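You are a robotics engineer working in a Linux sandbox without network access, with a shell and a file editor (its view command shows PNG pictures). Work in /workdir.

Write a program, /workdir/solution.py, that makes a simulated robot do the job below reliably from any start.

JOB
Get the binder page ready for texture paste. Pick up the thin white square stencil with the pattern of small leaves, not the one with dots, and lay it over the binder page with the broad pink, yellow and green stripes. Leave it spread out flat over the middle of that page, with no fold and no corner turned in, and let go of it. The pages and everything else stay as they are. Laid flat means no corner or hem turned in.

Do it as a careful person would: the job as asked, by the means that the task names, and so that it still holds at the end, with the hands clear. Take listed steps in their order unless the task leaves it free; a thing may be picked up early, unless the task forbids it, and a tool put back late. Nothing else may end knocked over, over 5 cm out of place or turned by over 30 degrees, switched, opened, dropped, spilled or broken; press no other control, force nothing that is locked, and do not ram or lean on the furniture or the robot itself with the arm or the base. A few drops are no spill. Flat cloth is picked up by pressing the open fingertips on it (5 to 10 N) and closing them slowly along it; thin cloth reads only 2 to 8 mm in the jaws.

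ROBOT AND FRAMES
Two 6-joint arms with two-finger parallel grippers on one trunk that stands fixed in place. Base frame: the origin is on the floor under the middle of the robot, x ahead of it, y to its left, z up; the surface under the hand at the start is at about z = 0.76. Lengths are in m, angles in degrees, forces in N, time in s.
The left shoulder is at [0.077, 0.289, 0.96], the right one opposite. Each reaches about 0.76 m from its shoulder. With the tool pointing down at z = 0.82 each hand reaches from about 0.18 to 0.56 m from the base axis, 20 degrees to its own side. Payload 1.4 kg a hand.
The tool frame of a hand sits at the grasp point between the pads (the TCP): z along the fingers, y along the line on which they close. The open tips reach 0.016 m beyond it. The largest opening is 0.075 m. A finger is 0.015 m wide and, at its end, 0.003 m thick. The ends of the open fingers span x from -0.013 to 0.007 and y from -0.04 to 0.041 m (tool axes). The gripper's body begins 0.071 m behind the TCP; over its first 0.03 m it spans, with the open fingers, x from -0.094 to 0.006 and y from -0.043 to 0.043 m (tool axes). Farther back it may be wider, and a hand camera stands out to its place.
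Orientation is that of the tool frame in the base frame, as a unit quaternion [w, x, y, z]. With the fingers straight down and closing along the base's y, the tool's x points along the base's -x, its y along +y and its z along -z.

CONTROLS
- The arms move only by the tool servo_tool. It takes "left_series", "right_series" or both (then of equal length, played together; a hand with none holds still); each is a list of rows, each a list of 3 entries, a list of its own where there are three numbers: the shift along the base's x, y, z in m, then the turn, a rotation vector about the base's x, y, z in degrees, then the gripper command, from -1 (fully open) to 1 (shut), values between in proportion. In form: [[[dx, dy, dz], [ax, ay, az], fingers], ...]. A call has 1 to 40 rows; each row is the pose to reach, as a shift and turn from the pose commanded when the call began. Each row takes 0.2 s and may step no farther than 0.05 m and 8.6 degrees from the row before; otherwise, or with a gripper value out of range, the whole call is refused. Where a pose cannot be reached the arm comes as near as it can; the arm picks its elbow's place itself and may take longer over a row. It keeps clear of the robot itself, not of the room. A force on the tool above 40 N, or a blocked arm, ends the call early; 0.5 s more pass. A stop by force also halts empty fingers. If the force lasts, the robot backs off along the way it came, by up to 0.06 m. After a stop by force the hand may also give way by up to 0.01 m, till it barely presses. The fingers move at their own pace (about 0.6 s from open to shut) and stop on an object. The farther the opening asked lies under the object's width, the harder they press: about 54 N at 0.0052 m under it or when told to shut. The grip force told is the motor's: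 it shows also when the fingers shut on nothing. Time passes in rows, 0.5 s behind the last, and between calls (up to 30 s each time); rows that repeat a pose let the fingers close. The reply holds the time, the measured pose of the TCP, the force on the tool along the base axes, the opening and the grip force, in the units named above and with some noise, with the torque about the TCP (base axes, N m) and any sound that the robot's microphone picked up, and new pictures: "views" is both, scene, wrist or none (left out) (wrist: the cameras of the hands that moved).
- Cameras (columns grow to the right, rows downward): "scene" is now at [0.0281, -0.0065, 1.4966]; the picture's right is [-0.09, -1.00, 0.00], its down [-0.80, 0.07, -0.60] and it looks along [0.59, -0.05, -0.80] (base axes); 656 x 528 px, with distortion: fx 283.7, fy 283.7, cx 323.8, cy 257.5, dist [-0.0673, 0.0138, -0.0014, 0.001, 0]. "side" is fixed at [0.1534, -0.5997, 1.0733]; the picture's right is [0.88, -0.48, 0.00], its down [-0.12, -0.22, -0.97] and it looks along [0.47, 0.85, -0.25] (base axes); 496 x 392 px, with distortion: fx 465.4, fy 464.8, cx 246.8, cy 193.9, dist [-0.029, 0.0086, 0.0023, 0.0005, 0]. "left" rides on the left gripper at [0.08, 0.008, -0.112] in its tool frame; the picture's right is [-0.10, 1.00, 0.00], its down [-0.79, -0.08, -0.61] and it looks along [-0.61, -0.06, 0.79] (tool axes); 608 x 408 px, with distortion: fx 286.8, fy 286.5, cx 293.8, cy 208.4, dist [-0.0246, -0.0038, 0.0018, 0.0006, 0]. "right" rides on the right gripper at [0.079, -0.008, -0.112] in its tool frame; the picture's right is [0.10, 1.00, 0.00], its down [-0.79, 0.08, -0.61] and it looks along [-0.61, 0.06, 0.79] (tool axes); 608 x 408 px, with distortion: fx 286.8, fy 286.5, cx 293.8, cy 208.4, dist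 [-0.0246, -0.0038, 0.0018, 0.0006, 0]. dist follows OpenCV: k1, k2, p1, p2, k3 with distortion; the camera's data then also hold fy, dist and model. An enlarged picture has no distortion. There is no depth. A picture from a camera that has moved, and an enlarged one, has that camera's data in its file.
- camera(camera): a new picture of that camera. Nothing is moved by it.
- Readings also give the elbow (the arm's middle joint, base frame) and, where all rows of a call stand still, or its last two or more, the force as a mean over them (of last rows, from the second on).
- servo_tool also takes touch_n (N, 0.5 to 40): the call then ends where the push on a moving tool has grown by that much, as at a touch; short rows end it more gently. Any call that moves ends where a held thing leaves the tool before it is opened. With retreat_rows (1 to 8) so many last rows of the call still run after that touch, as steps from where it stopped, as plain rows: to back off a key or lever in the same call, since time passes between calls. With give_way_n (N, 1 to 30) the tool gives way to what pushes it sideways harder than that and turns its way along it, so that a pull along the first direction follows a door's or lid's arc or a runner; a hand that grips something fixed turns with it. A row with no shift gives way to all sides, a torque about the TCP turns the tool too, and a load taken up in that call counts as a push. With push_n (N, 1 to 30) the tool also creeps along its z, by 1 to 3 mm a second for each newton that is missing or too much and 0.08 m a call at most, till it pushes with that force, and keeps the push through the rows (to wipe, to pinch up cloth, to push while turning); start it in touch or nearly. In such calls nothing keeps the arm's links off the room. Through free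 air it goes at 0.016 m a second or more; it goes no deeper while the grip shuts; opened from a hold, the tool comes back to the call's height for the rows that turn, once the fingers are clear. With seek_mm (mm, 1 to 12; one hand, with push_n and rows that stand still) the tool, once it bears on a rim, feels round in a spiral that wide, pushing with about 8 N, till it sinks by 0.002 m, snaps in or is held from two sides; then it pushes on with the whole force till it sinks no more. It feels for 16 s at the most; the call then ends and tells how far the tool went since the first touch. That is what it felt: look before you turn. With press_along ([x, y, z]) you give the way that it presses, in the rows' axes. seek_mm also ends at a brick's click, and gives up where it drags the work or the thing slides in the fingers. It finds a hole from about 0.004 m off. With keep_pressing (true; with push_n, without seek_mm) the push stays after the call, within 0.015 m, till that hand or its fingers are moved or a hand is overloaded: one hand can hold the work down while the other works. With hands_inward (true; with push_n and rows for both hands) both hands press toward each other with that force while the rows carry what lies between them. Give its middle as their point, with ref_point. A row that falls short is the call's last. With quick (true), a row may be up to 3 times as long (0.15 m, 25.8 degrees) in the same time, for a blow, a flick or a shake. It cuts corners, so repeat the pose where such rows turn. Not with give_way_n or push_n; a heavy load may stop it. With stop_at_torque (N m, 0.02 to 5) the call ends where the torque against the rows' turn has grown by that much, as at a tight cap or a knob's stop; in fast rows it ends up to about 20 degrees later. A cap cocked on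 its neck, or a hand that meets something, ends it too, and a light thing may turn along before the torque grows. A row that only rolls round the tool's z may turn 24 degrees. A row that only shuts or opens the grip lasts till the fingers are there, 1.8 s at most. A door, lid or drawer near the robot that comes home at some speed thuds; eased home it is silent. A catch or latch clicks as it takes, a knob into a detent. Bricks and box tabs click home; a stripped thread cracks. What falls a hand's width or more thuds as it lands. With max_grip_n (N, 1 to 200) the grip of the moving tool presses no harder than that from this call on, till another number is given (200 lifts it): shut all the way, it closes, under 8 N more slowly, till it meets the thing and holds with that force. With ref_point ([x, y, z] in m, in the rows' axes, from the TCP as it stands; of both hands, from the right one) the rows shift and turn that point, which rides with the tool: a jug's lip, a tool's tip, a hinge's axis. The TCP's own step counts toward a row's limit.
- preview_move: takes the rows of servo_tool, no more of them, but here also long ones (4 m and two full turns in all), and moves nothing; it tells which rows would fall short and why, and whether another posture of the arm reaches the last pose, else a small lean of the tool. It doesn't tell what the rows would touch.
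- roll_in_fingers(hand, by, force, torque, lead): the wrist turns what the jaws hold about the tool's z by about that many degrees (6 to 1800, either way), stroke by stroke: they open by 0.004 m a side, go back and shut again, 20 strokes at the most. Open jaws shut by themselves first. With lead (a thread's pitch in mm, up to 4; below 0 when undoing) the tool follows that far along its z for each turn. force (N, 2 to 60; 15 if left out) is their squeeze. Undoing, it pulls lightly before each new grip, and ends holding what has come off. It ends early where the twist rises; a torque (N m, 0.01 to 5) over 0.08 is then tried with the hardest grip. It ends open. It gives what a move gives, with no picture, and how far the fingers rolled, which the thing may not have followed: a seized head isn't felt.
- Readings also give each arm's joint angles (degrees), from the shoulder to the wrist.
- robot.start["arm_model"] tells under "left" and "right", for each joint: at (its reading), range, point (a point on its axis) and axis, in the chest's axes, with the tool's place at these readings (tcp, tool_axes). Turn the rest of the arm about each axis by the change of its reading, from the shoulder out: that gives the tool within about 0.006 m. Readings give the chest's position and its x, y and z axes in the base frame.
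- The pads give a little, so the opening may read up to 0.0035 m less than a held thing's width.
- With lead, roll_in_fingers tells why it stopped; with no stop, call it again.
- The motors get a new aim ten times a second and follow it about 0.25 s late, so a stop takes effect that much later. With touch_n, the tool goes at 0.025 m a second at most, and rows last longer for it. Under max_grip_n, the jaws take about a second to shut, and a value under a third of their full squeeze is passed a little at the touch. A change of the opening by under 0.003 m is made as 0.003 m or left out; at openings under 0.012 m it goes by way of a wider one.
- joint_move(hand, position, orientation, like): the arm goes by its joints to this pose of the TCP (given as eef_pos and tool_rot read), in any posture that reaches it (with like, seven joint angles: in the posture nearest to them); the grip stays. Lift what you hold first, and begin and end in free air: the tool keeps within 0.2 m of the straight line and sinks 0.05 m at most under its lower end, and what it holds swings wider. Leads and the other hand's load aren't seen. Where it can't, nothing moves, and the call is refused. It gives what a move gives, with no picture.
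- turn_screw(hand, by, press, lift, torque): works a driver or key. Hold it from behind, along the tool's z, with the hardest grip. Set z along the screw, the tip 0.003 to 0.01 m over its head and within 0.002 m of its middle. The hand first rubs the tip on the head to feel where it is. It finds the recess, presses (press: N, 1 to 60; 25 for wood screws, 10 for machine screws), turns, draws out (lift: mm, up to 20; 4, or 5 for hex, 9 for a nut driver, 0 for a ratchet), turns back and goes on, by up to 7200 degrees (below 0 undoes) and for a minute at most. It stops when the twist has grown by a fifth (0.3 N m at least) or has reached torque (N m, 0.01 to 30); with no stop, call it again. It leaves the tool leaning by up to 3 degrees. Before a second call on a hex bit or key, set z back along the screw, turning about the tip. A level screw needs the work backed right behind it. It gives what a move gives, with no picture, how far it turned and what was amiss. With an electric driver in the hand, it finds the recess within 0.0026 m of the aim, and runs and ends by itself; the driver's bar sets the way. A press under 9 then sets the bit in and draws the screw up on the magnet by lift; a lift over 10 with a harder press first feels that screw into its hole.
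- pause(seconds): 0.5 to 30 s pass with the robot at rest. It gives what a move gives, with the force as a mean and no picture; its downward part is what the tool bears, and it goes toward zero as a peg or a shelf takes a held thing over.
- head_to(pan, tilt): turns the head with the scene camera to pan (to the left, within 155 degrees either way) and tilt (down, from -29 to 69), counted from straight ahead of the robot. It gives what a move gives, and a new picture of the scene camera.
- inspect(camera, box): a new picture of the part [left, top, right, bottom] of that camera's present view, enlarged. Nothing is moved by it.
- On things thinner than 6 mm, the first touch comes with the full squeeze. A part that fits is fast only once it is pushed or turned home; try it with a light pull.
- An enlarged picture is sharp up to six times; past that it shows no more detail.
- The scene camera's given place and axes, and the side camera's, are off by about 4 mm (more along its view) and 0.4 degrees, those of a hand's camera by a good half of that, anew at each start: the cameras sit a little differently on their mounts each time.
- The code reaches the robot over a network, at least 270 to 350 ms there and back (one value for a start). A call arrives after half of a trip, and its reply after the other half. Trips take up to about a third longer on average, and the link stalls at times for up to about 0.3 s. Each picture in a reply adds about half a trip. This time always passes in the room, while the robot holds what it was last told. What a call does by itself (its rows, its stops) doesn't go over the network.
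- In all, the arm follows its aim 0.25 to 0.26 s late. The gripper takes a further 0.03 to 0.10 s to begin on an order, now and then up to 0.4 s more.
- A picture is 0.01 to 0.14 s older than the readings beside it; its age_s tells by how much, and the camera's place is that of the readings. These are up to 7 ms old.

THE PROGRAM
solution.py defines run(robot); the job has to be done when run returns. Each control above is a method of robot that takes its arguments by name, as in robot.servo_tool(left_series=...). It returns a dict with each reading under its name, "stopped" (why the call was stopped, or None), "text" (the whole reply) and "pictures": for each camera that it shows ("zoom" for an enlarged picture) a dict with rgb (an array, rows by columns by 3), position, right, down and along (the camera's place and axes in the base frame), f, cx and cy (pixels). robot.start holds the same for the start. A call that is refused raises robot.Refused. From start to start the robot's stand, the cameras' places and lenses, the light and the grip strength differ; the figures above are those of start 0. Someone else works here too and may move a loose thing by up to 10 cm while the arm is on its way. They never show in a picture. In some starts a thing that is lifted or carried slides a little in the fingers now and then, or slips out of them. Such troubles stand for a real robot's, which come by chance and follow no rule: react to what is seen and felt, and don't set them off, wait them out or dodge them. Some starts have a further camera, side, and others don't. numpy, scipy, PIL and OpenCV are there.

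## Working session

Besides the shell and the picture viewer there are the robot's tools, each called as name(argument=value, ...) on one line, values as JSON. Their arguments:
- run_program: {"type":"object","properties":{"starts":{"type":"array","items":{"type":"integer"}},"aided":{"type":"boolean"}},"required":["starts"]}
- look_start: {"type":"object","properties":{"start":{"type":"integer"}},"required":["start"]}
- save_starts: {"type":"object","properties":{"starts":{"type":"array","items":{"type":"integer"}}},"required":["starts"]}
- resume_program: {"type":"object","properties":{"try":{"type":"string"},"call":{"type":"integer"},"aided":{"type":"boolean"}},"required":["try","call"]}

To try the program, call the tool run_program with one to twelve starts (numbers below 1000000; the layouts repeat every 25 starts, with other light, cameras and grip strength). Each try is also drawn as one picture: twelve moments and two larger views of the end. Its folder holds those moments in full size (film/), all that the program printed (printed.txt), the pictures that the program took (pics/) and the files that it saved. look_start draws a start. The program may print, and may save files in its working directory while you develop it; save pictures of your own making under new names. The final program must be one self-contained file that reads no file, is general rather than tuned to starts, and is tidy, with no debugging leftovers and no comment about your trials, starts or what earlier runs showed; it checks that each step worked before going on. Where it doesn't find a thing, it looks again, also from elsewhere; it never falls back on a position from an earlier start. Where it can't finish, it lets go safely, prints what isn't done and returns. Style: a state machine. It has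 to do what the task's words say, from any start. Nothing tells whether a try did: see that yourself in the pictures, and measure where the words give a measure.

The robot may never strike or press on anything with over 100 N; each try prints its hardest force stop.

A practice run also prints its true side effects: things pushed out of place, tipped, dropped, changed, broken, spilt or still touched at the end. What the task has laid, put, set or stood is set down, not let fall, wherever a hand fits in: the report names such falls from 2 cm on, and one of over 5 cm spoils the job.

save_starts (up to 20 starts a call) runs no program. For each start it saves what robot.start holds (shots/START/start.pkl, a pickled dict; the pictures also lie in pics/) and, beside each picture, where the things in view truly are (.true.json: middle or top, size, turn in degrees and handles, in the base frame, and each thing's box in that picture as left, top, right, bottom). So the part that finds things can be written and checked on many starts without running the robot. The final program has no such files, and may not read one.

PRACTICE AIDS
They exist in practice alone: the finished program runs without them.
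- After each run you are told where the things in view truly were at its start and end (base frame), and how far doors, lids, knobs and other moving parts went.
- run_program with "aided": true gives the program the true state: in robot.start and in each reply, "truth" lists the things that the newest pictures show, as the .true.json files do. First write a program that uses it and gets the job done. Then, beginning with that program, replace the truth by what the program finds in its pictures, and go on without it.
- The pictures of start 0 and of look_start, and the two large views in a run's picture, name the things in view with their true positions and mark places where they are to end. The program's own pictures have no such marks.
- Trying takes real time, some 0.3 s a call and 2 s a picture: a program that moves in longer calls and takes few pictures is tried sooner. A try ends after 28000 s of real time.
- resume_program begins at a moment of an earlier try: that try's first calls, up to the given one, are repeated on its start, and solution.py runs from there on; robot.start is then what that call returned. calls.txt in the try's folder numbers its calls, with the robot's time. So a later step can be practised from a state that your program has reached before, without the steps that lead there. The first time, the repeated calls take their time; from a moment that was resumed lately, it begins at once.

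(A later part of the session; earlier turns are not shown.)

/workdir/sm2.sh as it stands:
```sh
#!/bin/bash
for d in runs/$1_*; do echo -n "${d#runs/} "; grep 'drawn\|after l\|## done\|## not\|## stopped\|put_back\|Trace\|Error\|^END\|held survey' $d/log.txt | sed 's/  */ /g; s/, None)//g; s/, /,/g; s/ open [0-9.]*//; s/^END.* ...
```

```bash
cd /workdir && ./sm2.sh 021; cat main.py
```

```text
021_start22 L9.9 R9.7 (p-78 t191)  >> held put_back ST [553,-27,88] yaw 9 pitch -78 near 35 far 118 cz [157,155,11,16] top 166 ([602,-34] ## put_back L11.3 R12.8 (p-2 t177) [605,-36,3] [7,10,2,1] top 16 done 7,7 page[601,-32] 
021_start23 L11.7 R8.9 (p-2 t9)  >> held put_back ST [290,-102,1] yaw -9 pitch -2 near 152 far 152 cz [5,3,0,0] top 9 ([602,-34] ## put_back L9.4 R3.5 L-9.5 R3.9 L10.4 R12.3 (p-2 t176) [601,-35,3] [7,6,2,1] top 14 done 3,15 page[601,-33] 
021_start26 L8.7 R5.6 L9.8 R9.2 (p-2 t167)  >> held survey ST [526,-149,125] yaw -5 pitch -17 near 42 far 116 cz [114,122,76,74] top 182 ([602,-84] [603,-85,2] [5,5,2,1] top 10 done 3,9 page[602,-83] 
"""Lay the leaf stencil flat over the middle of the striped binder page.

The head camera finds both things. The hand camera, matched against their patterns, tells where
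the hand truly is. The stencil creases if it is pinched shut, so the fingertips only push it up
into a round arch, carry it by that arch, and let it spring flat on the page.
"""
import copy
from collections import Counter

import cv2
import numpy as np
from scipy.ndimage import map_coordinates
from scipy.optimize import least_squares, minimize
from scipy.spatial.transform import Rotation

TABLE_Z = 0.76
SIDE = 0.153                        # edge of the square stencil
PAGE = (0.21, 0.148)                # length and width of a binder page
STRIPES_OFF_MIDDLE = 0.0047         # the stripes leave a punched margin on one side

SHOULDER = np.array([0.06, -0.30])  # about which the right arm swings
FINGERTIPS = np.array([-0.003, 0.0, 0.016])
OPEN = 0.075

INSET = 0.038                       # from the stencil's near edge to the fingertips
PRESS = 10                          # newtons on the fingertips while they close
PINCH_GAP = 0.054                   # to which they close on the table
# The gap between the fingers from each height on, while the arch is lifted.
ARCH = ((-np.inf, 0.051), (0.0025, 0.048), (0.0055, 0.045), (0.0105, 0.042), (0.0175, 0.039),
        (0.0245, 0.036), (0.0315, 0.033), (0.0375, 0.030), (0.0425, 0.027))
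LOOSE_GAP = 0.036                   # at which the stencil can still swivel between the fingers
CARRY_HEIGHT = 0.14                 # of the fingertips above the table

CENTRED = 0.025                     # the most that the stencil may end off the page's middle
FLAT = 0.02                         # the most that an edge may stand up


# ---------------------------------------------------------------- geometry

def axes(yaw):
    """Forward and left unit vectors on the table for a heading in degrees."""
    c, s = np.cos(np.radians(yaw)), np.sin(np.radians(yaw))
    return np.array([c, s]), np.array([-s, c])


def wrap(angle, period=360.0):
    return (angle + period / 2) % period - period / 2


class View:
    """A picture with its camera."""

    def __init__(self, picture):
        self.rgb = np.asarray(picture["rgb"])
        self.pos = np.array(picture["position"], float)
        frame = np.array([picture["right"], picture["down"], picture["along"]], float)
        self.rot = Rotation.from_matrix(frame.T).as_matrix()
        self.lens = np.array([[picture["f"], 0, picture["cx"]],
                              [0, picture.get("fy", picture["f"]), picture["cy"]], [0, 0, 1.0]])
        self.dist = np.array(picture.get("dist", np.zeros(5)), float)

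    def moved(self, pos, rot):
        view = copy.copy(self)
        view.pos, view.rot = pos, rot
        return view

    def whiteness(self):
        """The view in a grey in which white stands out from pale colours, even in shade."""
        view = copy.copy(self)
        view.rgb = np.dstack([np.maximum(self.rgb.min(2), 0.75 * self.rgb.mean(2))] * 3)
        return view

    def project(self, points):
        local = (np.asarray(points, float) - self.pos) @ self.rot
        depth = np.maximum(local[..., 2], 1e-3)
        x, y = (np.clip(local[..., i] / depth, -1.8, 1.8) for i in (0, 1))
        k1, k2, p1, p2, k3 = self.dist
        r = x * x + y * y
        u = x * k + 2 * p1 * x * y + p2 * (r + 2 * x * x)
        v = y * k + p1 * (r + 2 * y * y) + 2 * p2 * x * y
        return np.stack([self.lens[0, 0] * u + self.lens[0, 2],
                         self.lens[1, 1] * v + self.lens[1, 2]], -1)


class Grid:
    """A raster on the table, seen from above: its heading is up, its left is left."""

    def __init__(self, middle, half_length, half_width, yaw=0.0, cell=0.001):
        self.middle, self.yaw, self.cell = np.array(middle[:2], float), yaw, cell
        self.h, self.w = 2 * round(half_length / cell) + 1, 2 * round(half_width / cell) + 1
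        self.ahead, self.left = axes(yaw)

    def world(self, u, v):
        u, v = np.asarray(u, float)[..., None], np.asarray(v, float)[..., None]
        xy = self.middle - self.cell * ((v - self.h // 2) * self.ahead + (u - self.w // 2) * self.left)
        return np.concatenate([xy, np.full(u.shape, TABLE_Z)], -1)

    def cells(self):
        return self.world(*np.meshgrid(np.arange(self.w), np.arange(self.h)))

    def sample(self, view, image):
        """The image as seen from above, and where the picture covers the raster."""
        uv = view.project(self.cells()).astype(np.float32)
        height, width = image.shape[:2]
        seen = (uv[..., 0] > 1) & (uv[..., 0] < width - 2) & (uv[..., 1] > 1) & (uv[..., 1] < height - 2)
        top = cv2.remap(image, uv[..., 0], uv[..., 1], cv2.INTER_LINEAR, borderMode=cv2.BORDER_REPLICATE)
        return top, seen


# ---------------------------------------------------------------- pictures

def blur(image, sigma):
    return cv2.GaussianBlur(np.asarray(image, np.float32), (0, 0), sigma)


def grow(mask, size):
    return cv2.dilate(mask.astype(np.uint8), np.ones((size, size), np.uint8)) > 0


def local_mean(image, mask, sigma):
    return blur(image * mask, sigma) / (blur(mask, sigma) + 1e-4)


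def from_above(grid, view):
    """Colours on the raster, and where they are not hidden by the dark hands."""
    rgb = view.rgb.astype(np.float32)
    grey = blur(rgb.mean(2), 1.0)
    dark = grow(grey < 0.42 * np.percentile(grey, 80), 7)
    top, seen = grid.sample(view, rgb)
    return top, seen & (grid.sample(view, dark.astype(np.float32))[0] < 0.5)


def fine_contrast(top, seen):
    """Relative brightness at the scale of a few cells."""
    level = np.log(top.mean(2) + 5)
    return (local_mean(level, seen, 0.8) - local_mean(level, seen, 4.0)) * seen


def texture(grid, view):
    """Fine contrast evened out in strength, so that faint and bold patterns weigh alike."""
    top, seen = from_above(grid, view)
    fine = fine_contrast(top, seen)
    return fine / np.sqrt(local_mean(fine * fine, seen, 8.0) + 0.004 ** 2), seen


def white_balanced(top, seen):
    """Colours relative to the white table."""
    grey = top.mean(2)
    low, high = np.percentile(grey[seen], [55, 95])
    pale = top[seen & (grey >= low) & (grey <= high)]
    return top / np.median(pale, axis=0)


def square_kernel(half, yaw, size):
    a, b = np.meshgrid(np.arange(-size, size + 1.0), np.arange(-size, size + 1.0))
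    c, s = np.cos(np.radians(yaw)), np.sin(np.radians(yaw))
    return (np.maximum(abs(a * c - b * s), abs(a * s + b * c)) <= half).astype(np.float32)


def faint_squares(grid, view):
    """Stencil-sized squares of faint white-on-white pattern, best first, as (middle, yaw)."""
    top, seen = from_above(grid, view)
    if seen.sum() < 20000:
        return []
    colour = white_balanced(blur(top, 1.0), seen)
    tint = (colour.max(2) - colour.min(2)) / (colour.max(2) + 1e-3)
    fine = fine_contrast(top, seen)
    pale = seen & ~grow((tint > 0.12) | (colour.mean(2) < 0.7) | (fine < -0.09), 5)
    if pale.sum() < 20000:
        return []
    strength = np.sqrt(local_mean(blur(fine, 0.7) ** 2, pale, 4.0))
    grain = np.percentile(strength[pale], 30) + 1e-4
    patterned = np.clip(strength / grain - 1.3, 0, 1) * pale
    small = cv2.resize(patterned.astype(np.float32), None, fx=0.25, fy=0.25, interpolation=cv2.INTER_AREA)
    half = SIDE / 2 / grid.cell / 4
    turns = np.arange(-45, 45, 5)
    scores = []
    for yaw in turns:
        inner, outer = (square_kernel(half + d, yaw, int(1.5 * half) + 6) for d in (-0.5, 4.0))
        ring = outer - square_kernel(half + 1, yaw, int(1.5 * half) + 6)
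        kernel = inner / inner.sum() - 0.5 * ring / ring.sum()
        scores.append(cv2.filter2D(small, -1, kernel, borderType=cv2.BORDER_CONSTANT))
    best, turn = np.max(scores, 0), np.argmax(scores, 0)
    found = []
    while len(found) < 3 and best.max() > 0.3:
        v, u = np.unravel_index(best.argmax(), best.shape)
        found.append((grid.world(4 * u + 1.5, 4 * v + 1.5)[:2], float(turns[turn[v, u]])))
        cv2.circle(best, (int(u), int(v)), int(1.6 * half), 0, -1)
    return found


def fit_square(view, middle, yaw):
    """Fit the stencil's bright rim near a rough pose; gives (middle, yaw) or None."""
    grid = Grid(middle, 0.115, 0.115, yaw)
    pattern, seen = texture(grid, view)
    along = np.linspace(-0.95, 0.95, 70)

    def rim(du, dv, turn, half):
        total = []
        for quarter in range(4):
            out, side = axes(90 * quarter - turn)
            line = np.array([grid.w // 2 + du, grid.h // 2 + dv]) + half * (out + along[:, None] * side)
            inside, outside = (map_coordinates(pattern, (line + d * out).T[::-1], order=1) for d in (-1.6, 1.8))
            total.append(np.mean(inside - outside))
        return np.array(total)

    half = SIDE / 2 / grid.cell
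    rough = []
    for turn in np.arange(-8, 8.1, 1.0):
        spin = cv2.getRotationMatrix2D((grid.w // 2, grid.h // 2), -turn, 1.0)
        upright = cv2.warpAffine(pattern, spin, (grid.w, grid.h))
        band = slice(grid.w // 2 - int(half) + 8, grid.w // 2 + int(half) - 8)
        shifts, total = [], 0.0
        for profile in (upright[band].mean(0), upright[:, band].mean(1)):
            at = lambda x: np.interp(x, np.arange(len(profile)), profile)
            c = grid.w // 2 + np.arange(-22, 22.1, 0.5)
            score = at(c - half + 1.6) - at(c - half - 1.8) + at(c + half - 1.6) - at(c + half + 1.8)
            shifts.append(c[score.argmax()])
            total += score.max()
        u, v = cv2.invertAffineTransform(spin) @ [*shifts, 1]
        rough.append((total, u - grid.w // 2, v - grid.h // 2, turn))
    start = np.array([*max(rough)[1:], half])
    simplex = np.vstack([start, start + 0.7 * np.eye(4)])
    du, dv, turn, half = minimize(lambda x: -rim(*x).sum(), start, method="Nelder-Mead",
                                  options={"initial_simplex": simplex, "xatol": 0.02}).x
    if np.sort(rim(du, dv, turn, half))[1] < 0.45 or abs(2 * half * grid.cell - SIDE) > 0.008:
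        return None
    return grid.world(grid.w // 2 + du, grid.h // 2 + dv)[:2], wrap(yaw + turn, 90)


def has_leaves(view, middle, yaw):
    """Whether a square is white all over, with a scattered pattern that doesn't repeat as dots do."""
    grid = Grid(middle, 0.065, 0.065, yaw)
    colour = blur(from_above(grid, view)[0], 1.0)
    if np.percentile((colour / np.median(colour, axis=(0, 1))).min(2), 1) < 0.8:
        return False
    pattern = blur(texture(grid, view)[0], 1.0)
    reach = 22
    likeness = cv2.matchTemplate(pattern, pattern[reach:-reach, reach:-reach], cv2.TM_CCOEFF_NORMED)
    cv2.circle(likeness, (reach, reach), 6, 0, -1)
    return likeness.max() < 0.5


def striped_page(grid, view):
    """The page with broad green, yellow and pink stripes: (middle, heading from green to pink)."""
    top, seen = from_above(grid, view)
    if seen.sum() < 2000:
        return None
    colour = white_balanced(blur(top, 0.8), seen)
    r, g, b = np.moveaxis(colour / (colour.max(2, keepdims=True) + 1e-3), 2, 0)
    bright = seen & (colour.max(2) > 0.55)
    yellow = bright & (r > 0.97) & (g > 0.55) & (g < 0.88) & (g - b > 0.2)
    green = bright & (g - r > 0.035) & (g - b > -0.02) & (r > 0.6)
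    pink = bright & (r > 0.97) & (r - g > 0.05) & (r - b > 0.08) & (g - b < 0.2) & (g > 0.55)
    size = max(3, int(0.006 / grid.cell) | 1)
    solid = lambda m: cv2.morphologyEx(m.astype(np.uint8), cv2.MORPH_OPEN, np.ones((size, size), np.uint8))
    count, labels, stats, _ = cv2.connectedComponentsWithStats(solid(yellow))
    cells = grid.cells()[..., :2]
    best = None
    for label in 1 + np.flatnonzero(stats[1:, cv2.CC_STAT_AREA] * grid.cell ** 2 > 0.003):
        band = cells[labels == label]
        long_axis = np.linalg.eigh(np.cov(band.T))[1][:, 1]
        for sign in (90, -90):
            yaw = np.degrees(np.arctan2(long_axis[1], long_axis[0])) + sign
            ahead, left = axes(yaw)
            x, y = (cells - band.mean(0)) @ ahead, (cells - band.mean(0)) @ left
            strip = abs(y) < 0.045
            near, far = strip & (x < -0.035) & (x > -0.065), strip & (x > 0.035) & (x < 0.105)
            score = min(green[near].mean(), pink[far].mean()) if near.any() and far.any() else 0
            if score > 0.6 and (best is None or score > best[0]):
                best = score, label, yaw
    if best is None:
        return None
    _, label, yaw = best
    stripes = cv2.morphologyEx((yellow | green | pink).astype(np.uint8), cv2.MORPH_CLOSE, np.ones((3, 3), np.uint8))
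    _, parts = cv2.connectedComponents(solid(stripes))
    card = cells[parts == np.bincount(parts[labels == label]).argmax()]
    box = cv2.boxPoints(cv2.minAreaRect((1000 * card).astype(np.float32))) / 1000
    edge = box[1] - box[0]
    yaw = wrap(yaw + wrap(np.degrees(np.arctan2(edge[1], edge[0])) - yaw, 90))
    ahead, left = axes(yaw)
    whole = abs(np.ptp(box @ ahead) - 0.2) < 0.02 and abs(np.ptp(box @ left) - 0.123) < 0.015
    return (box.mean(0) - STRIPES_OFF_MIDDLE * left, yaw) if whole else None


def match_patches(known, known_mask, image, image_mask, half, reach, step):
    """Where patches of a known pattern show in an image, as (cells in known, cells in image)."""
    padded = cv2.copyMakeBorder(image, *[reach] * 4, cv2.BORDER_CONSTANT, value=0)
    pairs = []
    for v in range(half, known.shape[0] - half, step):
        for u in range(half, known.shape[1] - half, step):
            patch = np.s_[v - half:v + half + 1, u - half:u + half + 1]
            if known_mask[patch].mean() < 0.95 or not image_mask[v, u] or known[patch].std() < 0.55:
                continue
            around = padded[v - half:v + half + 2 * reach + 1, u - half:u + half + 2 * reach + 1]
            likeness = cv2.matchTemplate(around, known[patch], cv2.TM_CCOEFF_NORMED)
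            _, best, _, (i, j) = cv2.minMaxLoc(likeness)
            if best < 0.45 or min(i, j) < 2 or max(i, j) > 2 * reach - 2:
                continue
            q = likeness[j - 1:j + 2, i - 1:i + 2]
            cross = (q[0, 0] + q[2, 2] - q[0, 2] - q[2, 0]) / 4
            bend = -np.array([[np.diff(q[1], 2)[0], cross], [cross, np.diff(q[:, 1], 2)[0]]])
            weak, strong = np.linalg.eigvalsh(bend)
< truncated lines 309-513 >
...(self, tips, rot=None, step=0.03):
        rot = self.rot if rot is None else rot
        shift = tips - self.tips - (rot - self.rot) @ FINGERTIPS
        stopped = self.move(shift, Rotation.from_matrix(rot @ self.rot.T).as_rotvec(degrees=True), step=step)
        if stopped:
            raise Blocked(stopped)

    def look(self):
        """A picture of the hand's camera, with the corrected camera pose."""
        view = View(self.robot.camera(camera=self.side)["pictures"][self.side])
        self.view = view.moved(self.tips + self.skew @ (view.pos - self.read_tips), self.skew @ view.rot)
        return self.view

    def sight(self, thing, least):
        """Correct the readings against a thing on the table; tells whether the thing was seen."""
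        view = self.look()
        true = thing.sight(view, least)
        if true is None:
            return False
        turn = true.rot @ view.rot.T
        self.offset = true.pos + turn @ (self.tips - view.pos) - self.read_tips
        self.skew, self.view = turn @ self.skew, true
        return True

    def has_stencil(self):
        """Whether the last picture shows the stencil's hanging sides just past the fingertips."""
        return upright_edges(self.view, self.tips, (-80, -10), (-55, 55)) > 0.7

    def has_it_drooping(self):
        """Whether the last picture shows the stencil's far corners swung down, spread like wings."""
        return any(upright_edges(self.view, self.tips, (-120, -60), side) > 0.3 for side in ((-110, -68), (68, 110)))


class Head:
    """The scene camera."""

    def __init__(self, robot):
        self.robot, self.view = robot, None

    def turn(self, pan, tilt):
        self.view = View(self.robot.head_to(pan=pan, tilt=tilt)["pictures"]["scene"])

    def zoom(self, point, half):
        """An enlarged picture of the table for about half metres around a point."""
        target = above(point, 0)
        height, width = self.view.rgb.shape[:2]
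        reach = half * self.view.lens[0, 0] / ((target - self.view.pos) @ self.view.rot[:, 2])
        size = np.minimum([reach * width / height, reach], [width / 2 - 1, height / 2 - 1])
        centre = np.clip(self.view.project(target), size, np.array([width, height]) - size)
        box = [int(edge) for edge in (*(centre - size), *(centre + size))]
        return View(self.robot.inspect(camera="scene", box=box)["pictures"]["zoom"])


# ---------------------------------------------------------------- the job

class Job:
    """Each state is a method that does one step, checks it and returns the next state."""

    # Head pan and tilt, and how far out the hands wait, for each new look at the table.
    LOOKS = ((-10, 55, 0.44), (-25, 48, 0.54), (12, 60, 0.50))
    # The parts of the table that are enlarged in turn to search it.
    TILES = ((0.50, -0.12), (0.50, 0.30), (0.50, -0.52), (0.80, -0.25), (0.80, 0.20))
    # How often these states may come up before the job is given up.
    LIMITS = {"approach": 12, "retake": 3, "carry": 8, "back_off": 12}

    def __init__(self, robot):
        self.robot = robot
        self.hand, self.idle, self.head = Hand(robot, "right"), Hand(robot, "left"), Head(robot)
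        self.page = self.stencil = None
        self.expected = None        # where to look for the stencil first
        self.roll = 0.0             # of the hand, at which both fingertips bear alike
        self.pinched_at = None      # where the fingertips pressed on the stencil
        self.grip = None            # the stencil's middle and heading, from the fingertips and the hand's heading
        self.holding = False
        self.visits = Counter()
        self.undone = "the stencil is not on the page"

    def run(self):
        state = self.survey
        while state:
            self.visits[state.__name__] += 1
            if self.visits[state.__name__] > self.LIMITS.get(state.__name__, np.inf):
                state = self.give_up
            print(state.__name__)
            try:
                state = state()
            except (Blocked, self.robot.Refused) as reason:
                print("stopped:", reason)
                state = None if state == self.give_up else self.back_off

    # ------------------------------------------------------------ finding things

    def clear_hands(self, out):
        for hand, side in ((self.hand, -1), (self.idle, 1)):
            if hand.height < CARRY_HEIGHT - 0.02:
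                hand.go(above(hand.tips, CARRY_HEIGHT), step=0.015)
            hand.forget()
            rest = above([0.30, side * out], 0.22)
            if np.linalg.norm(hand.tips - rest) > 0.03:
                hand.go(rest, attitude(0, 0), step=0.02 if self.holding else 0.035)

    def seek(self, faces, middle, least):
        """A known thing near a point, showing one of its faces, or None."""
        wide = self.head.zoom(middle, 0.25)
        for face in faces:
            guess = face.search(wide, middle)
            found = guess.settle(self.head.zoom(guess.middle, 0.13), least)
            if found:
                return found
        return None

    def find_page(self):
        if self.page:
            page = (self.page.settle(self.head.zoom(self.page.middle, 0.13), 30)
                    or self.seek([self.page], self.page.middle, 30))
            if page:
                return page
        rough = striped_page(Grid([0.6, 0], 0.4, 0.7, cell=0.002), self.head.view)
        if not rough:
            return None
        view = self.head.zoom(rough[0], 0.14)
        pose = striped_page(Grid(rough[0], 0.16, 0.16), view)
        return pose and Landmark(view, *pose, *PAGE)

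    def discover_stencil(self):
        for tile in self.TILES:
            for rough in faint_squares(Grid(tile, 0.35, 0.42), self.head.zoom(tile, 0.25)):
                view = self.head.zoom(rough[0], 0.11)
                pose = fit_square(view, *rough)
                if pose and has_leaves(view, *pose):
                    return Landmark(view, *pose, SIDE, SIDE)
        return None

    def find_stencil(self):
        """Once its pattern is known, nothing else is taken for the stencil."""
        if not self.stencil:
            return self.discover_stencil()
        stencil = self.stencil.placed(self.expected, self.stencil.yaw).settle(self.head.zoom(self.expected, 0.13), 80)
        for middle in (self.expected, *self.TILES):
            stencil = stencil or self.seek([self.stencil, self.stencil.mirrored()], middle, 80)
        return stencil

    # ------------------------------------------------------------ states

    def survey(self):
        """With the hands out of the way, see where the page and the stencil are."""
        for pan, tilt, out in self.LOOKS:
            self.clear_hands(out)
            self.head.turn(pan, tilt)
            page = self.find_page()
            stencil = page and self.find_stencil()
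            if page and (stencil or self.holding):
                break
        else:
            self.undone = "the leaf stencil was not found" if page else "the striped page was not found"
            return self.give_up
        self.page = page
        if not stencil:
            return self.carry
        self.stencil, self.expected, self.holding = stencil, stencil.middle, False
        return self.judge

    def judge(self):
        """Is the stencil flat over the middle of the page?"""
        off = np.linalg.norm(self.stencil.middle - self.page.middle)
        place = f"the stencil lies {1000 * off:.0f} mm from the middle of the page"
        if off > CENTRED:
            self.undone = place
            return self.retake if off < SIDE else self.approach
        bulge = self.stencil.bulge(self.head.zoom(self.stencil.middle, 0.11))
        if bulge > FLAT:
            self.undone = f"{place}, but was not seen to lie flat"
            return self.give_up
        print(f"done: {place}, spread out, and was seen to stand up by {1000 * bulge:.0f} mm")
        return None

    def retake(self):
        """The stencil lies askew on the page. Each pinch there may shift the page, so few are allowed."""
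        return self.approach

    def approach(self):
        """Bring the open, level fingertips over the near half of the stencil."""
        yaw = wrap(self.stencil.yaw, 90)
        spot = self.stencil.middle - (SIDE / 2 - INSET) * axes(yaw)[0]
        rot = attitude(yaw, tilt_to_reach(spot), self.roll)
        self.hand.move(opening=OPEN, rows=3)
        for height in (0.085, 0.05, 0.03, 0.017):
            self.hand.go(above(spot, height), rot, step=0.035)
            if not self.hand.sight(self.stencil, 60):
                return self.survey
        return self.press

    def press(self):
        """Set both fingertips on the stencil with an even load."""
        hand = self.hand
        hand.move([0, 0, -0.045], step=0.004, touch_n=4)
        for slack in (0.8, 0.8, 1.5):
            hand.move(rows=8, push_n=PRESS, press_along=[0, 0, -1])
            if not hand.sight(self.stencil, 40) or abs(self.stencil.local(hand.tips)).max() > SIDE / 2 - 0.01:
                break
            if abs(self.roll - hand.roll) < slack and hand.push > 5:
                return self.pinch
            hand.move(turn=[*((self.roll - hand.roll) * axes(hand.yaw)[0]), 0], rows=2)
        return self.back_off

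    def drawn_in(self, before):
        """How far the stencil's left and right sides have followed the fingers inward."""
        known, shown = before.match(self.hand.look(), 8, 18, 3)
        ahead, left = axes(self.hand.yaw)
        place, moved = (known - self.hand.tips)[:, :2], (known - shown)[:, :2]
        sides = [moved[(abs(place @ ahead) < 0.03) & (place @ out > OPEN / 2 + 0.005)] @ out for out in (left, -left)]
        return [np.median(side) if len(side) >= 3 else 0.0 for side in sides]

    def pinch(self):
        """Close the fingertips along the stencil till it arches up between them."""
        hand = self.hand
        self.pinched_at = hand.tips
        self.grip = (np.array(axes(hand.yaw)) @ (self.stencil.middle - hand.tips[:2]),
                     wrap(self.stencil.yaw - hand.yaw, 90))
        before = Landmark(hand.view, self.stencil.middle, self.stencil.yaw, SIDE, SIDE)
        hand.move(opening=PINCH_GAP, rows=5)
        left, right = self.drawn_in(before)
        # This takes the load off the fingertips; the soft arm hardly rises with it.
        hand.move([0, 0, 0.0018 * max(hand.push - 3, 0)], rows=4)
        if left + right > (0.75 if self.visits["pinch"] < 4 else 0.5) * (OPEN - PINCH_GAP):
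            return self.lift
        # The finger that slid bore too little, so it is set lower next time.
        self.roll = np.clip(self.roll + np.clip(60 * (left - right), -0.8, 0.8), -1.2, 1.2)
        return self.back_off

    def lift(self):
        """Rise, narrowing the arch just enough to keep hold: only as its sides hang down can it bend safely.

        On the way the hand takes on the lean that it will need at the page, while the table keeps the
        stencil level.
        """
        hand = self.hand
        self.holding = True
        self.undone = "the stencil is not on the page"
        lean = tilt_to_reach(self.laying_pose()[0]) - hand.tilt
        for _ in range(30):
            rise = hand.tips[2] - self.pinched_at[2]
            gap = min(gap for height, gap in ARCH if rise >= height)
            if gap <= LOOSE_GAP and lean > 2:
                hand.move(turn=-lean * hand.rot[:, 1], step=0.015, ref_point=(hand.rot @ FINGERTIPS).tolist())
                lean = 0
            hand.move([0, 0, 0.003 if rise < 0.0115 else 0.005], opening=min(gap, hand.opening))
            if gap == ARCH[-1][1]:
                break
        hand.go(above(hand.tips, CARRY_HEIGHT), step=0.01)
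        if hand.sight(self.stencil, 60):
            self.holding = False
            return self.survey
        if (hand.has_it_drooping() or not hand.has_stencil()) and self.may_put_back():
            return self.put_back
        return self.carry

    def may_put_back(self):
        """Each new grip curls the stencil a little more."""
        return self.visits["put_back"] < 2

    def laying_pose(self):
        """Where the fingertips go, and the tool's axes there, to have the stencil square on the page."""
        reach, turn = self.grip
        yaw = wrap(self.page.yaw, 90) - turn
        spot = self.page.middle - reach @ np.array(axes(yaw))
        return spot, attitude(yaw, tilt_to_reach(spot))

    def carry(self):
        """Come to the page from its near side, high enough for the stencil to hang clear."""
        hand = self.hand
        spot, rot = self.laying_pose()
        self.expected = self.page.middle
        hand.go(above(spot - [0.14, 0], CARRY_HEIGHT), rot, step=0.018)
        hand.go(above(spot, CARRY_HEIGHT), rot, step=0.015)
        for height in (0.10, 0.07):
            page_seen = hand.sight(self.page, 25)
            if not hand.has_stencil() and self.may_put_back():
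                return self.put_back
            if not page_seen:
                return self.survey
            hand.go(above(spot, height), rot, step=0.008)
        return self.lay if hand.sight(self.page, 25) else self.survey

    def set_down(self, spot, rot):
        """Lower the stencil till its edges meet what is below, and open while going on down."""
        hand = self.hand
        hand.go(above(spot, 0.056), rot, step=0.005)
        hand.move(opening=LOOSE_GAP + 0.002, rows=3)
        for _ in range(3):
            if hand.height > 0.036:
                hand.go(above(spot, 0.032), step=0.005)
        hand.move([0, 0, -0.012], opening=OPEN, rows=6)
        self.holding = False
        hand.move(rows=2)
        hand.move([-0.02, 0, 0.09], step=0.01)

    def lay(self):
        self.set_down(*self.laying_pose())
        return self.survey

    def put_back(self):
        """Lay the stencil, if the fingers still have it, down where it was picked up."""
        hand = self.hand
        rot = attitude(wrap(self.stencil.yaw, 90), tilt_to_reach(self.laying_pose()[0]))
        self.expected = self.stencil.middle
        hand.go(above(hand.tips, SIDE + 0.02), step=0.015)
        hand.go(above(self.pinched_at, SIDE + 0.02), rot, step=0.018)
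        hand.go(above(self.pinched_at, 0.10), rot, step=0.008)
        self.set_down(self.pinched_at, rot)
        return self.survey

    def back_off(self):
        """Rise clear. Fingers that open while they still press would bend the stencil for good."""
        self.hand.move([0, 0, 0.012], step=0.004)
        self.hand.move([0, 0, 0.04], opening=None if self.holding else OPEN, step=0.01)
        return self.survey

    def give_up(self):
        """Put back whatever is held, take the hands away and say what is not done."""
        print("not done:", self.undone)
        if self.holding:
            self.put_back()
        self.clear_hands(self.LOOKS[0][2])
        return None


def run(robot):
    Job(robot).run()
```

```bash
cd /workdir && sed -n 300,520p main.py; awk 'length>120{print FILENAME": "FNR}' main.py; wc -l main.py
```

```text
                continue
            q = likeness[j - 1:j + 2, i - 1:i + 2]
            cross = (q[0, 0] + q[2, 2] - q[0, 2] - q[2, 0]) / 4
            bend = -np.array([[np.diff(q[1], 2)[0], cross], [cross, np.diff(q[:, 1], 2)[0]]])
            weak, strong = np.linalg.eigvalsh(bend)
            if weak > 0.12 * strong:
                du, dv = np.linalg.solve(bend, [(q[1, 2] - q[1, 0]) / 2, (q[2, 1] - q[0, 1]) / 2])
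                pairs.append([u, v, u + i - reach + du, v + j - reach + dv])
    pairs = np.reshape(pairs, (-1, 4))
    return pairs[:, :2], pairs[:, 2:]


class Landmark:
    """A flat thing on the table, known by its pose and its pattern."""

    def __init__(self, view, middle, yaw, length, width):
        self.grid = Grid(middle, length / 2 + 0.045, width / 2 + 0.045, yaw)
        self.pattern, seen = texture(self.grid, view)
        spread = abs(self.local(self.grid.cells()))
        self.mask = seen & (spread[..., 0] < length / 2 + 0.005) & (spread[..., 1] < width / 2 + 0.005)

    @property
    def middle(self):
        return self.grid.middle

    @property
    def yaw(self):
        return self.grid.yaw

    def local(self, points):
        """Points as (ahead, left) of the thing's middle."""
        return (points[..., :2] - self.middle) @ np.transpose(axes(self.yaw))

    def placed(self, middle, yaw):
        other = copy.copy(self)
        other.grid = Grid(middle, self.grid.h // 2 * self.grid.cell, self.grid.w // 2 * self.grid.cell, yaw)
        return other

    def mirrored(self):
        other = copy.copy(self)
        other.pattern, other.mask = self.pattern[:, ::-1].copy(), self.mask[:, ::-1].copy()
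        return other

    def match(self, view, half, reach, step):
        """Points of the thing, and the points of the table at which the view shows them."""
        known, shown = match_patches(self.pattern, self.mask, *texture(self.grid, view), half, reach, step)
        return self.grid.world(*known.T), self.grid.world(*shown.T)

    def sight(self, view, least):
        """The view with the camera pose that makes it agree with the thing, or None."""
        def posed(x):
            return view.moved(view.pos + x[:3], Rotation.from_rotvec(x[3:]).as_matrix() @ view.rot)

        def misfit(x):
            return np.r_[(posed(x).project(known[fits]) - pixels).ravel(), x[:3] / 0.03, x[3:] / 0.15]

        x = np.zeros(6)
        for half, reach, step, slack in ((12, 36, 7, 3.0), (12, 10, 7, 1.5), (10, 5, 6, 1.0)):
            known, shown = self.match(posed(x), half, reach, step)
            if len(known) < 12:
                return None
            warp, fits = cv2.findHomography(1000 * known[:, :2], 1000 * shown[:, :2], cv2.RANSAC, slack)
            if warp is None or fits.sum() < 10:
                return None
            fits = fits.ravel() > 0
            pixels = posed(x).project(shown[fits])
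            x = least_squares(misfit, x, loss="soft_l1", f_scale=0.7, x_scale=[0.01] * 3 + [0.03] * 3).x
        return posed(x) if fits.sum() >= least and np.linalg.norm(x[3:]) < np.radians(10) else None

    def search(self, view, middle):
        """The thing at the place and turn near a point where the view is most like it."""
        grid = Grid(middle, 0.32, 0.36)
        area = cv2.pyrDown(texture(grid, view)[0])
        pattern = cv2.pyrDown(self.pattern * self.mask)
        centre = (self.grid.w // 2 / 2, self.grid.h // 2 / 2)
        size = int(np.hypot(*np.ptp(np.argwhere(self.mask), axis=0)) / 4)
        best = (-np.inf,)
        for yaw in np.arange(-180, 180, 2.5):
            spin = cv2.getRotationMatrix2D(centre, yaw, 1.0)
            spin[:, 2] += size - np.array(centre)
            turned = cv2.warpAffine(pattern, spin, (2 * size + 1, 2 * size + 1))
            likeness = cv2.filter2D(area, -1, turned, borderType=cv2.BORDER_CONSTANT)
            _, score, _, (u, v) = cv2.minMaxLoc(likeness)
            best = max(best, (score, u, v, yaw))
        return self.placed(grid.world(2 * best[1], 2 * best[2])[:2], best[3])

    def settle(self, view, least):
        """The thing with its pose refined in a close view, or None if it isn't there."""
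        thing = self
        for reach in (14, 6):
            known, shown = thing.match(view, 12, reach, 6)
            if len(known) < least:
                return None
            motion, fits = cv2.estimateAffinePartial2D(1000 * known[:, :2], 1000 * shown[:, :2],
                                                       ransacReprojThreshold=2.5)
            if motion is None or fits.sum() < least or abs(np.hypot(*motion[:, 0]) - 1) > 0.06:
                return None
            thing = thing.placed(motion @ [*1000 * thing.middle, 1] / 1000,
                                 thing.yaw + np.degrees(np.arctan2(motion[1, 0], motion[0, 0])))
        return thing

    def bulge(self, view):
        """How far the thing stands up from what it lies on, by parallax; inf if a corner is missing."""
        known, shown = self.match(view.whiteness(), 12, 14, 6)
        near = np.linalg.norm(known[:, None] - known, axis=2) < 0.0135
        agree = np.linalg.norm((shown - known)[:, None] - (shown - known), axis=2) < 0.0025
        good = (near & agree).sum(1) >= 4
        known, shown = known[good], shown[good]
        whole = self.local(self.grid.cells()[self.mask & (blur(self.pattern ** 2, 8.0) > 0.35)])
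        for corner in ((1, 1), (1, -1), (-1, 1), (-1, -1)):
            if not np.any(self.local(known) @ corner > np.max(whole @ corner) - 0.075):
                return np.inf
        away = known[:, :2] - view.pos[:2]
        height = np.sum((shown - known)[:, :2] * away, 1) / np.sum(away * away, 1) * (view.pos[2] - TABLE_Z)
        return np.sort(height)[-2] - np.percentile(height, 5)


def upright_edges(view, tips, rows, columns):
    """The share of a hand picture's rows, in a box about the fingertips, that an upright edge crosses.

    The sides of a held stencil run up the picture, where neither the bare table nor the stripes have edges.
    """
    u, v = np.round(view.project(tips)).astype(int)
    box = np.s_[max(v + rows[0], 0):v + rows[1], max(u + columns[0], 0):u + columns[1]]
    rgb = view.rgb.astype(np.float32)
    grey = blur(rgb.mean(2), 1.0)
    fingers = grow(grey < 0.42 * np.percentile(grey, 80), 13)[box]
    level = cv2.GaussianBlur(np.log(rgb.min(2) + 20), (0, 0), 1.0, sigmaY=2.5)
    down, across = (abs(slope[box]) for slope in np.gradient(level))
    upright = (across > 1.5 * down) & (across > max(6 * np.median(across), 0.008)) & ~fingers
    return upright.any(1).mean()


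# ---------------------------------------------------------------- the robot

class Blocked(Exception):
    """A move through what should be free air was stopped."""


def attitude(yaw, tilt, roll=0.0):
    """Tool axes with the fingers down, leaning forward by tilt, the left one the higher by roll."""
    return Rotation.from_euler("ZYX", [yaw, -tilt, roll], degrees=True).as_matrix() @ np.diag([-1.0, 1.0, -1.0])


def tilt_to_reach(point):
    """The farther out the fingertips go, the more the fingers have to lean."""
    return float(np.clip((np.linalg.norm(point[:2] - SHOULDER) - 0.46) / 0.004, 0, 42))


def above(point, height):
    return np.array([point[0], point[1], TABLE_Z + height])


class Hand:
    """One arm, steered by its fingertips, with the readings corrected by what its camera has seen."""

    def __init__(self, robot, side):
        self.robot, self.side, self.opening = robot, side, OPEN
        self.offset, self.skew = np.zeros(3), np.eye(3)
        self.view = None
        self.take(robot.start)

    def forget(self):
        """Drop the correction, which holds only near the posture in which it was seen."""
        self.offset, self.skew = np.zeros(3), np.eye(3)

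    def take(self, reply):
        w, x, y, z = reply[self.side + "_tool_rot"]
        self.read_rot = Rotation.from_quat([x, y, z, w]).as_matrix()
        self.read_tips = np.array(reply[self.side + "_eef_pos"]) + self.read_rot @ FINGERTIPS
        self.push = reply[self.side + "_ft_force"][2]

    @property
    def rot(self):
        return self.skew @ self.read_rot

    @property
    def tips(self):
        return self.read_tips + self.offset

    @property
    def height(self):
        return self.tips[2] - TABLE_Z

    @property
    def yaw(self):
        return np.degrees(np.arctan2(-self.rot[0, 1], self.rot[1, 1]))

    @property
    def tilt(self):
        return np.degrees(np.arctan2(self.rot[:2, 2] @ axes(self.yaw)[0], -self.rot[2, 2]))

    @property
    def roll(self):
        """By how much the left finger is the higher one."""
        return np.degrees(np.arcsin(self.rot[2, 1]))

    def move(self, shift=(0, 0, 0), turn=(0, 0, 0), opening=None, step=0.03, rows=1, **options):
        """Shift and turn the tool in even rows; tells whether a touch ended the move."""
        shift, turn = np.array(shift, float), np.array(turn, float)
        start, self.opening = self.opening, opening or self.opening
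        rows = min(40, int(np.ceil(max(rows, np.linalg.norm(shift) / step, np.linalg.norm(turn) / (200 * step)))))
        series = [[(part * shift).tolist(), (part * turn).tolist(),
                   float(1 - 2 * (start + part * (self.opening - start)) / OPEN)]
                  for part in np.linspace(0, 1, rows + 1)[1:]]
        reply = self.robot.servo_tool(**{self.side + "_series": series}, **options)
        self.take(reply)
        return reply["stopped"]

    def go(self, tips, rot=None, step=0.03):
        rot = self.rot if rot is None else rot
        shift = tips - self.tips - (rot - self.rot) @ FINGERTIPS
        stopped = self.move(shift, Rotation.from_matrix(rot @ self.rot.T).as_rotvec(degrees=True), step=step)
        if stopped:
            raise Blocked(stopped)

    def look(self):
        """A picture of the hand's camera, with the corrected camera pose."""
        view = View(self.robot.camera(camera=self.side)["pictures"][self.side])
        self.view = view.moved(self.tips + self.skew @ (view.pos - self.read_tips), self.skew @ view.rot)
        return self.view
837 main.py
```

```bash
cd /workdir && printf 'def tune(robot):\n    pass\n' > tune.py && cp main.py main_v6.py && cp main.py solution.py && python3 - <<'E'
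import ast,re
src=open('solution.py').read()
t=ast.parse(src)
names=set()
for n in ast.walk(t):
    if isinstance(n,(ast.FunctionDef,ast.ClassDef)): names.add(n.name)
    elif isinstance(n,ast.Name) and isinstance(n.ctx,ast.Store): names.add(n.id)
    elif isinstance(n,ast.alias): names.add(n.asname or n.name)
    elif isinstance(n,ast.Attribute) and isinstance(n.ctx,ast.Store): names.add(n.attr)
for n in sorted(names):
    if len(re.findall(r'\b'+re.escape(n)+r'\b',src))<2: print('once',n)
print('truth' in src, 'open(' in src)
E
```

```text
once count
False False
```

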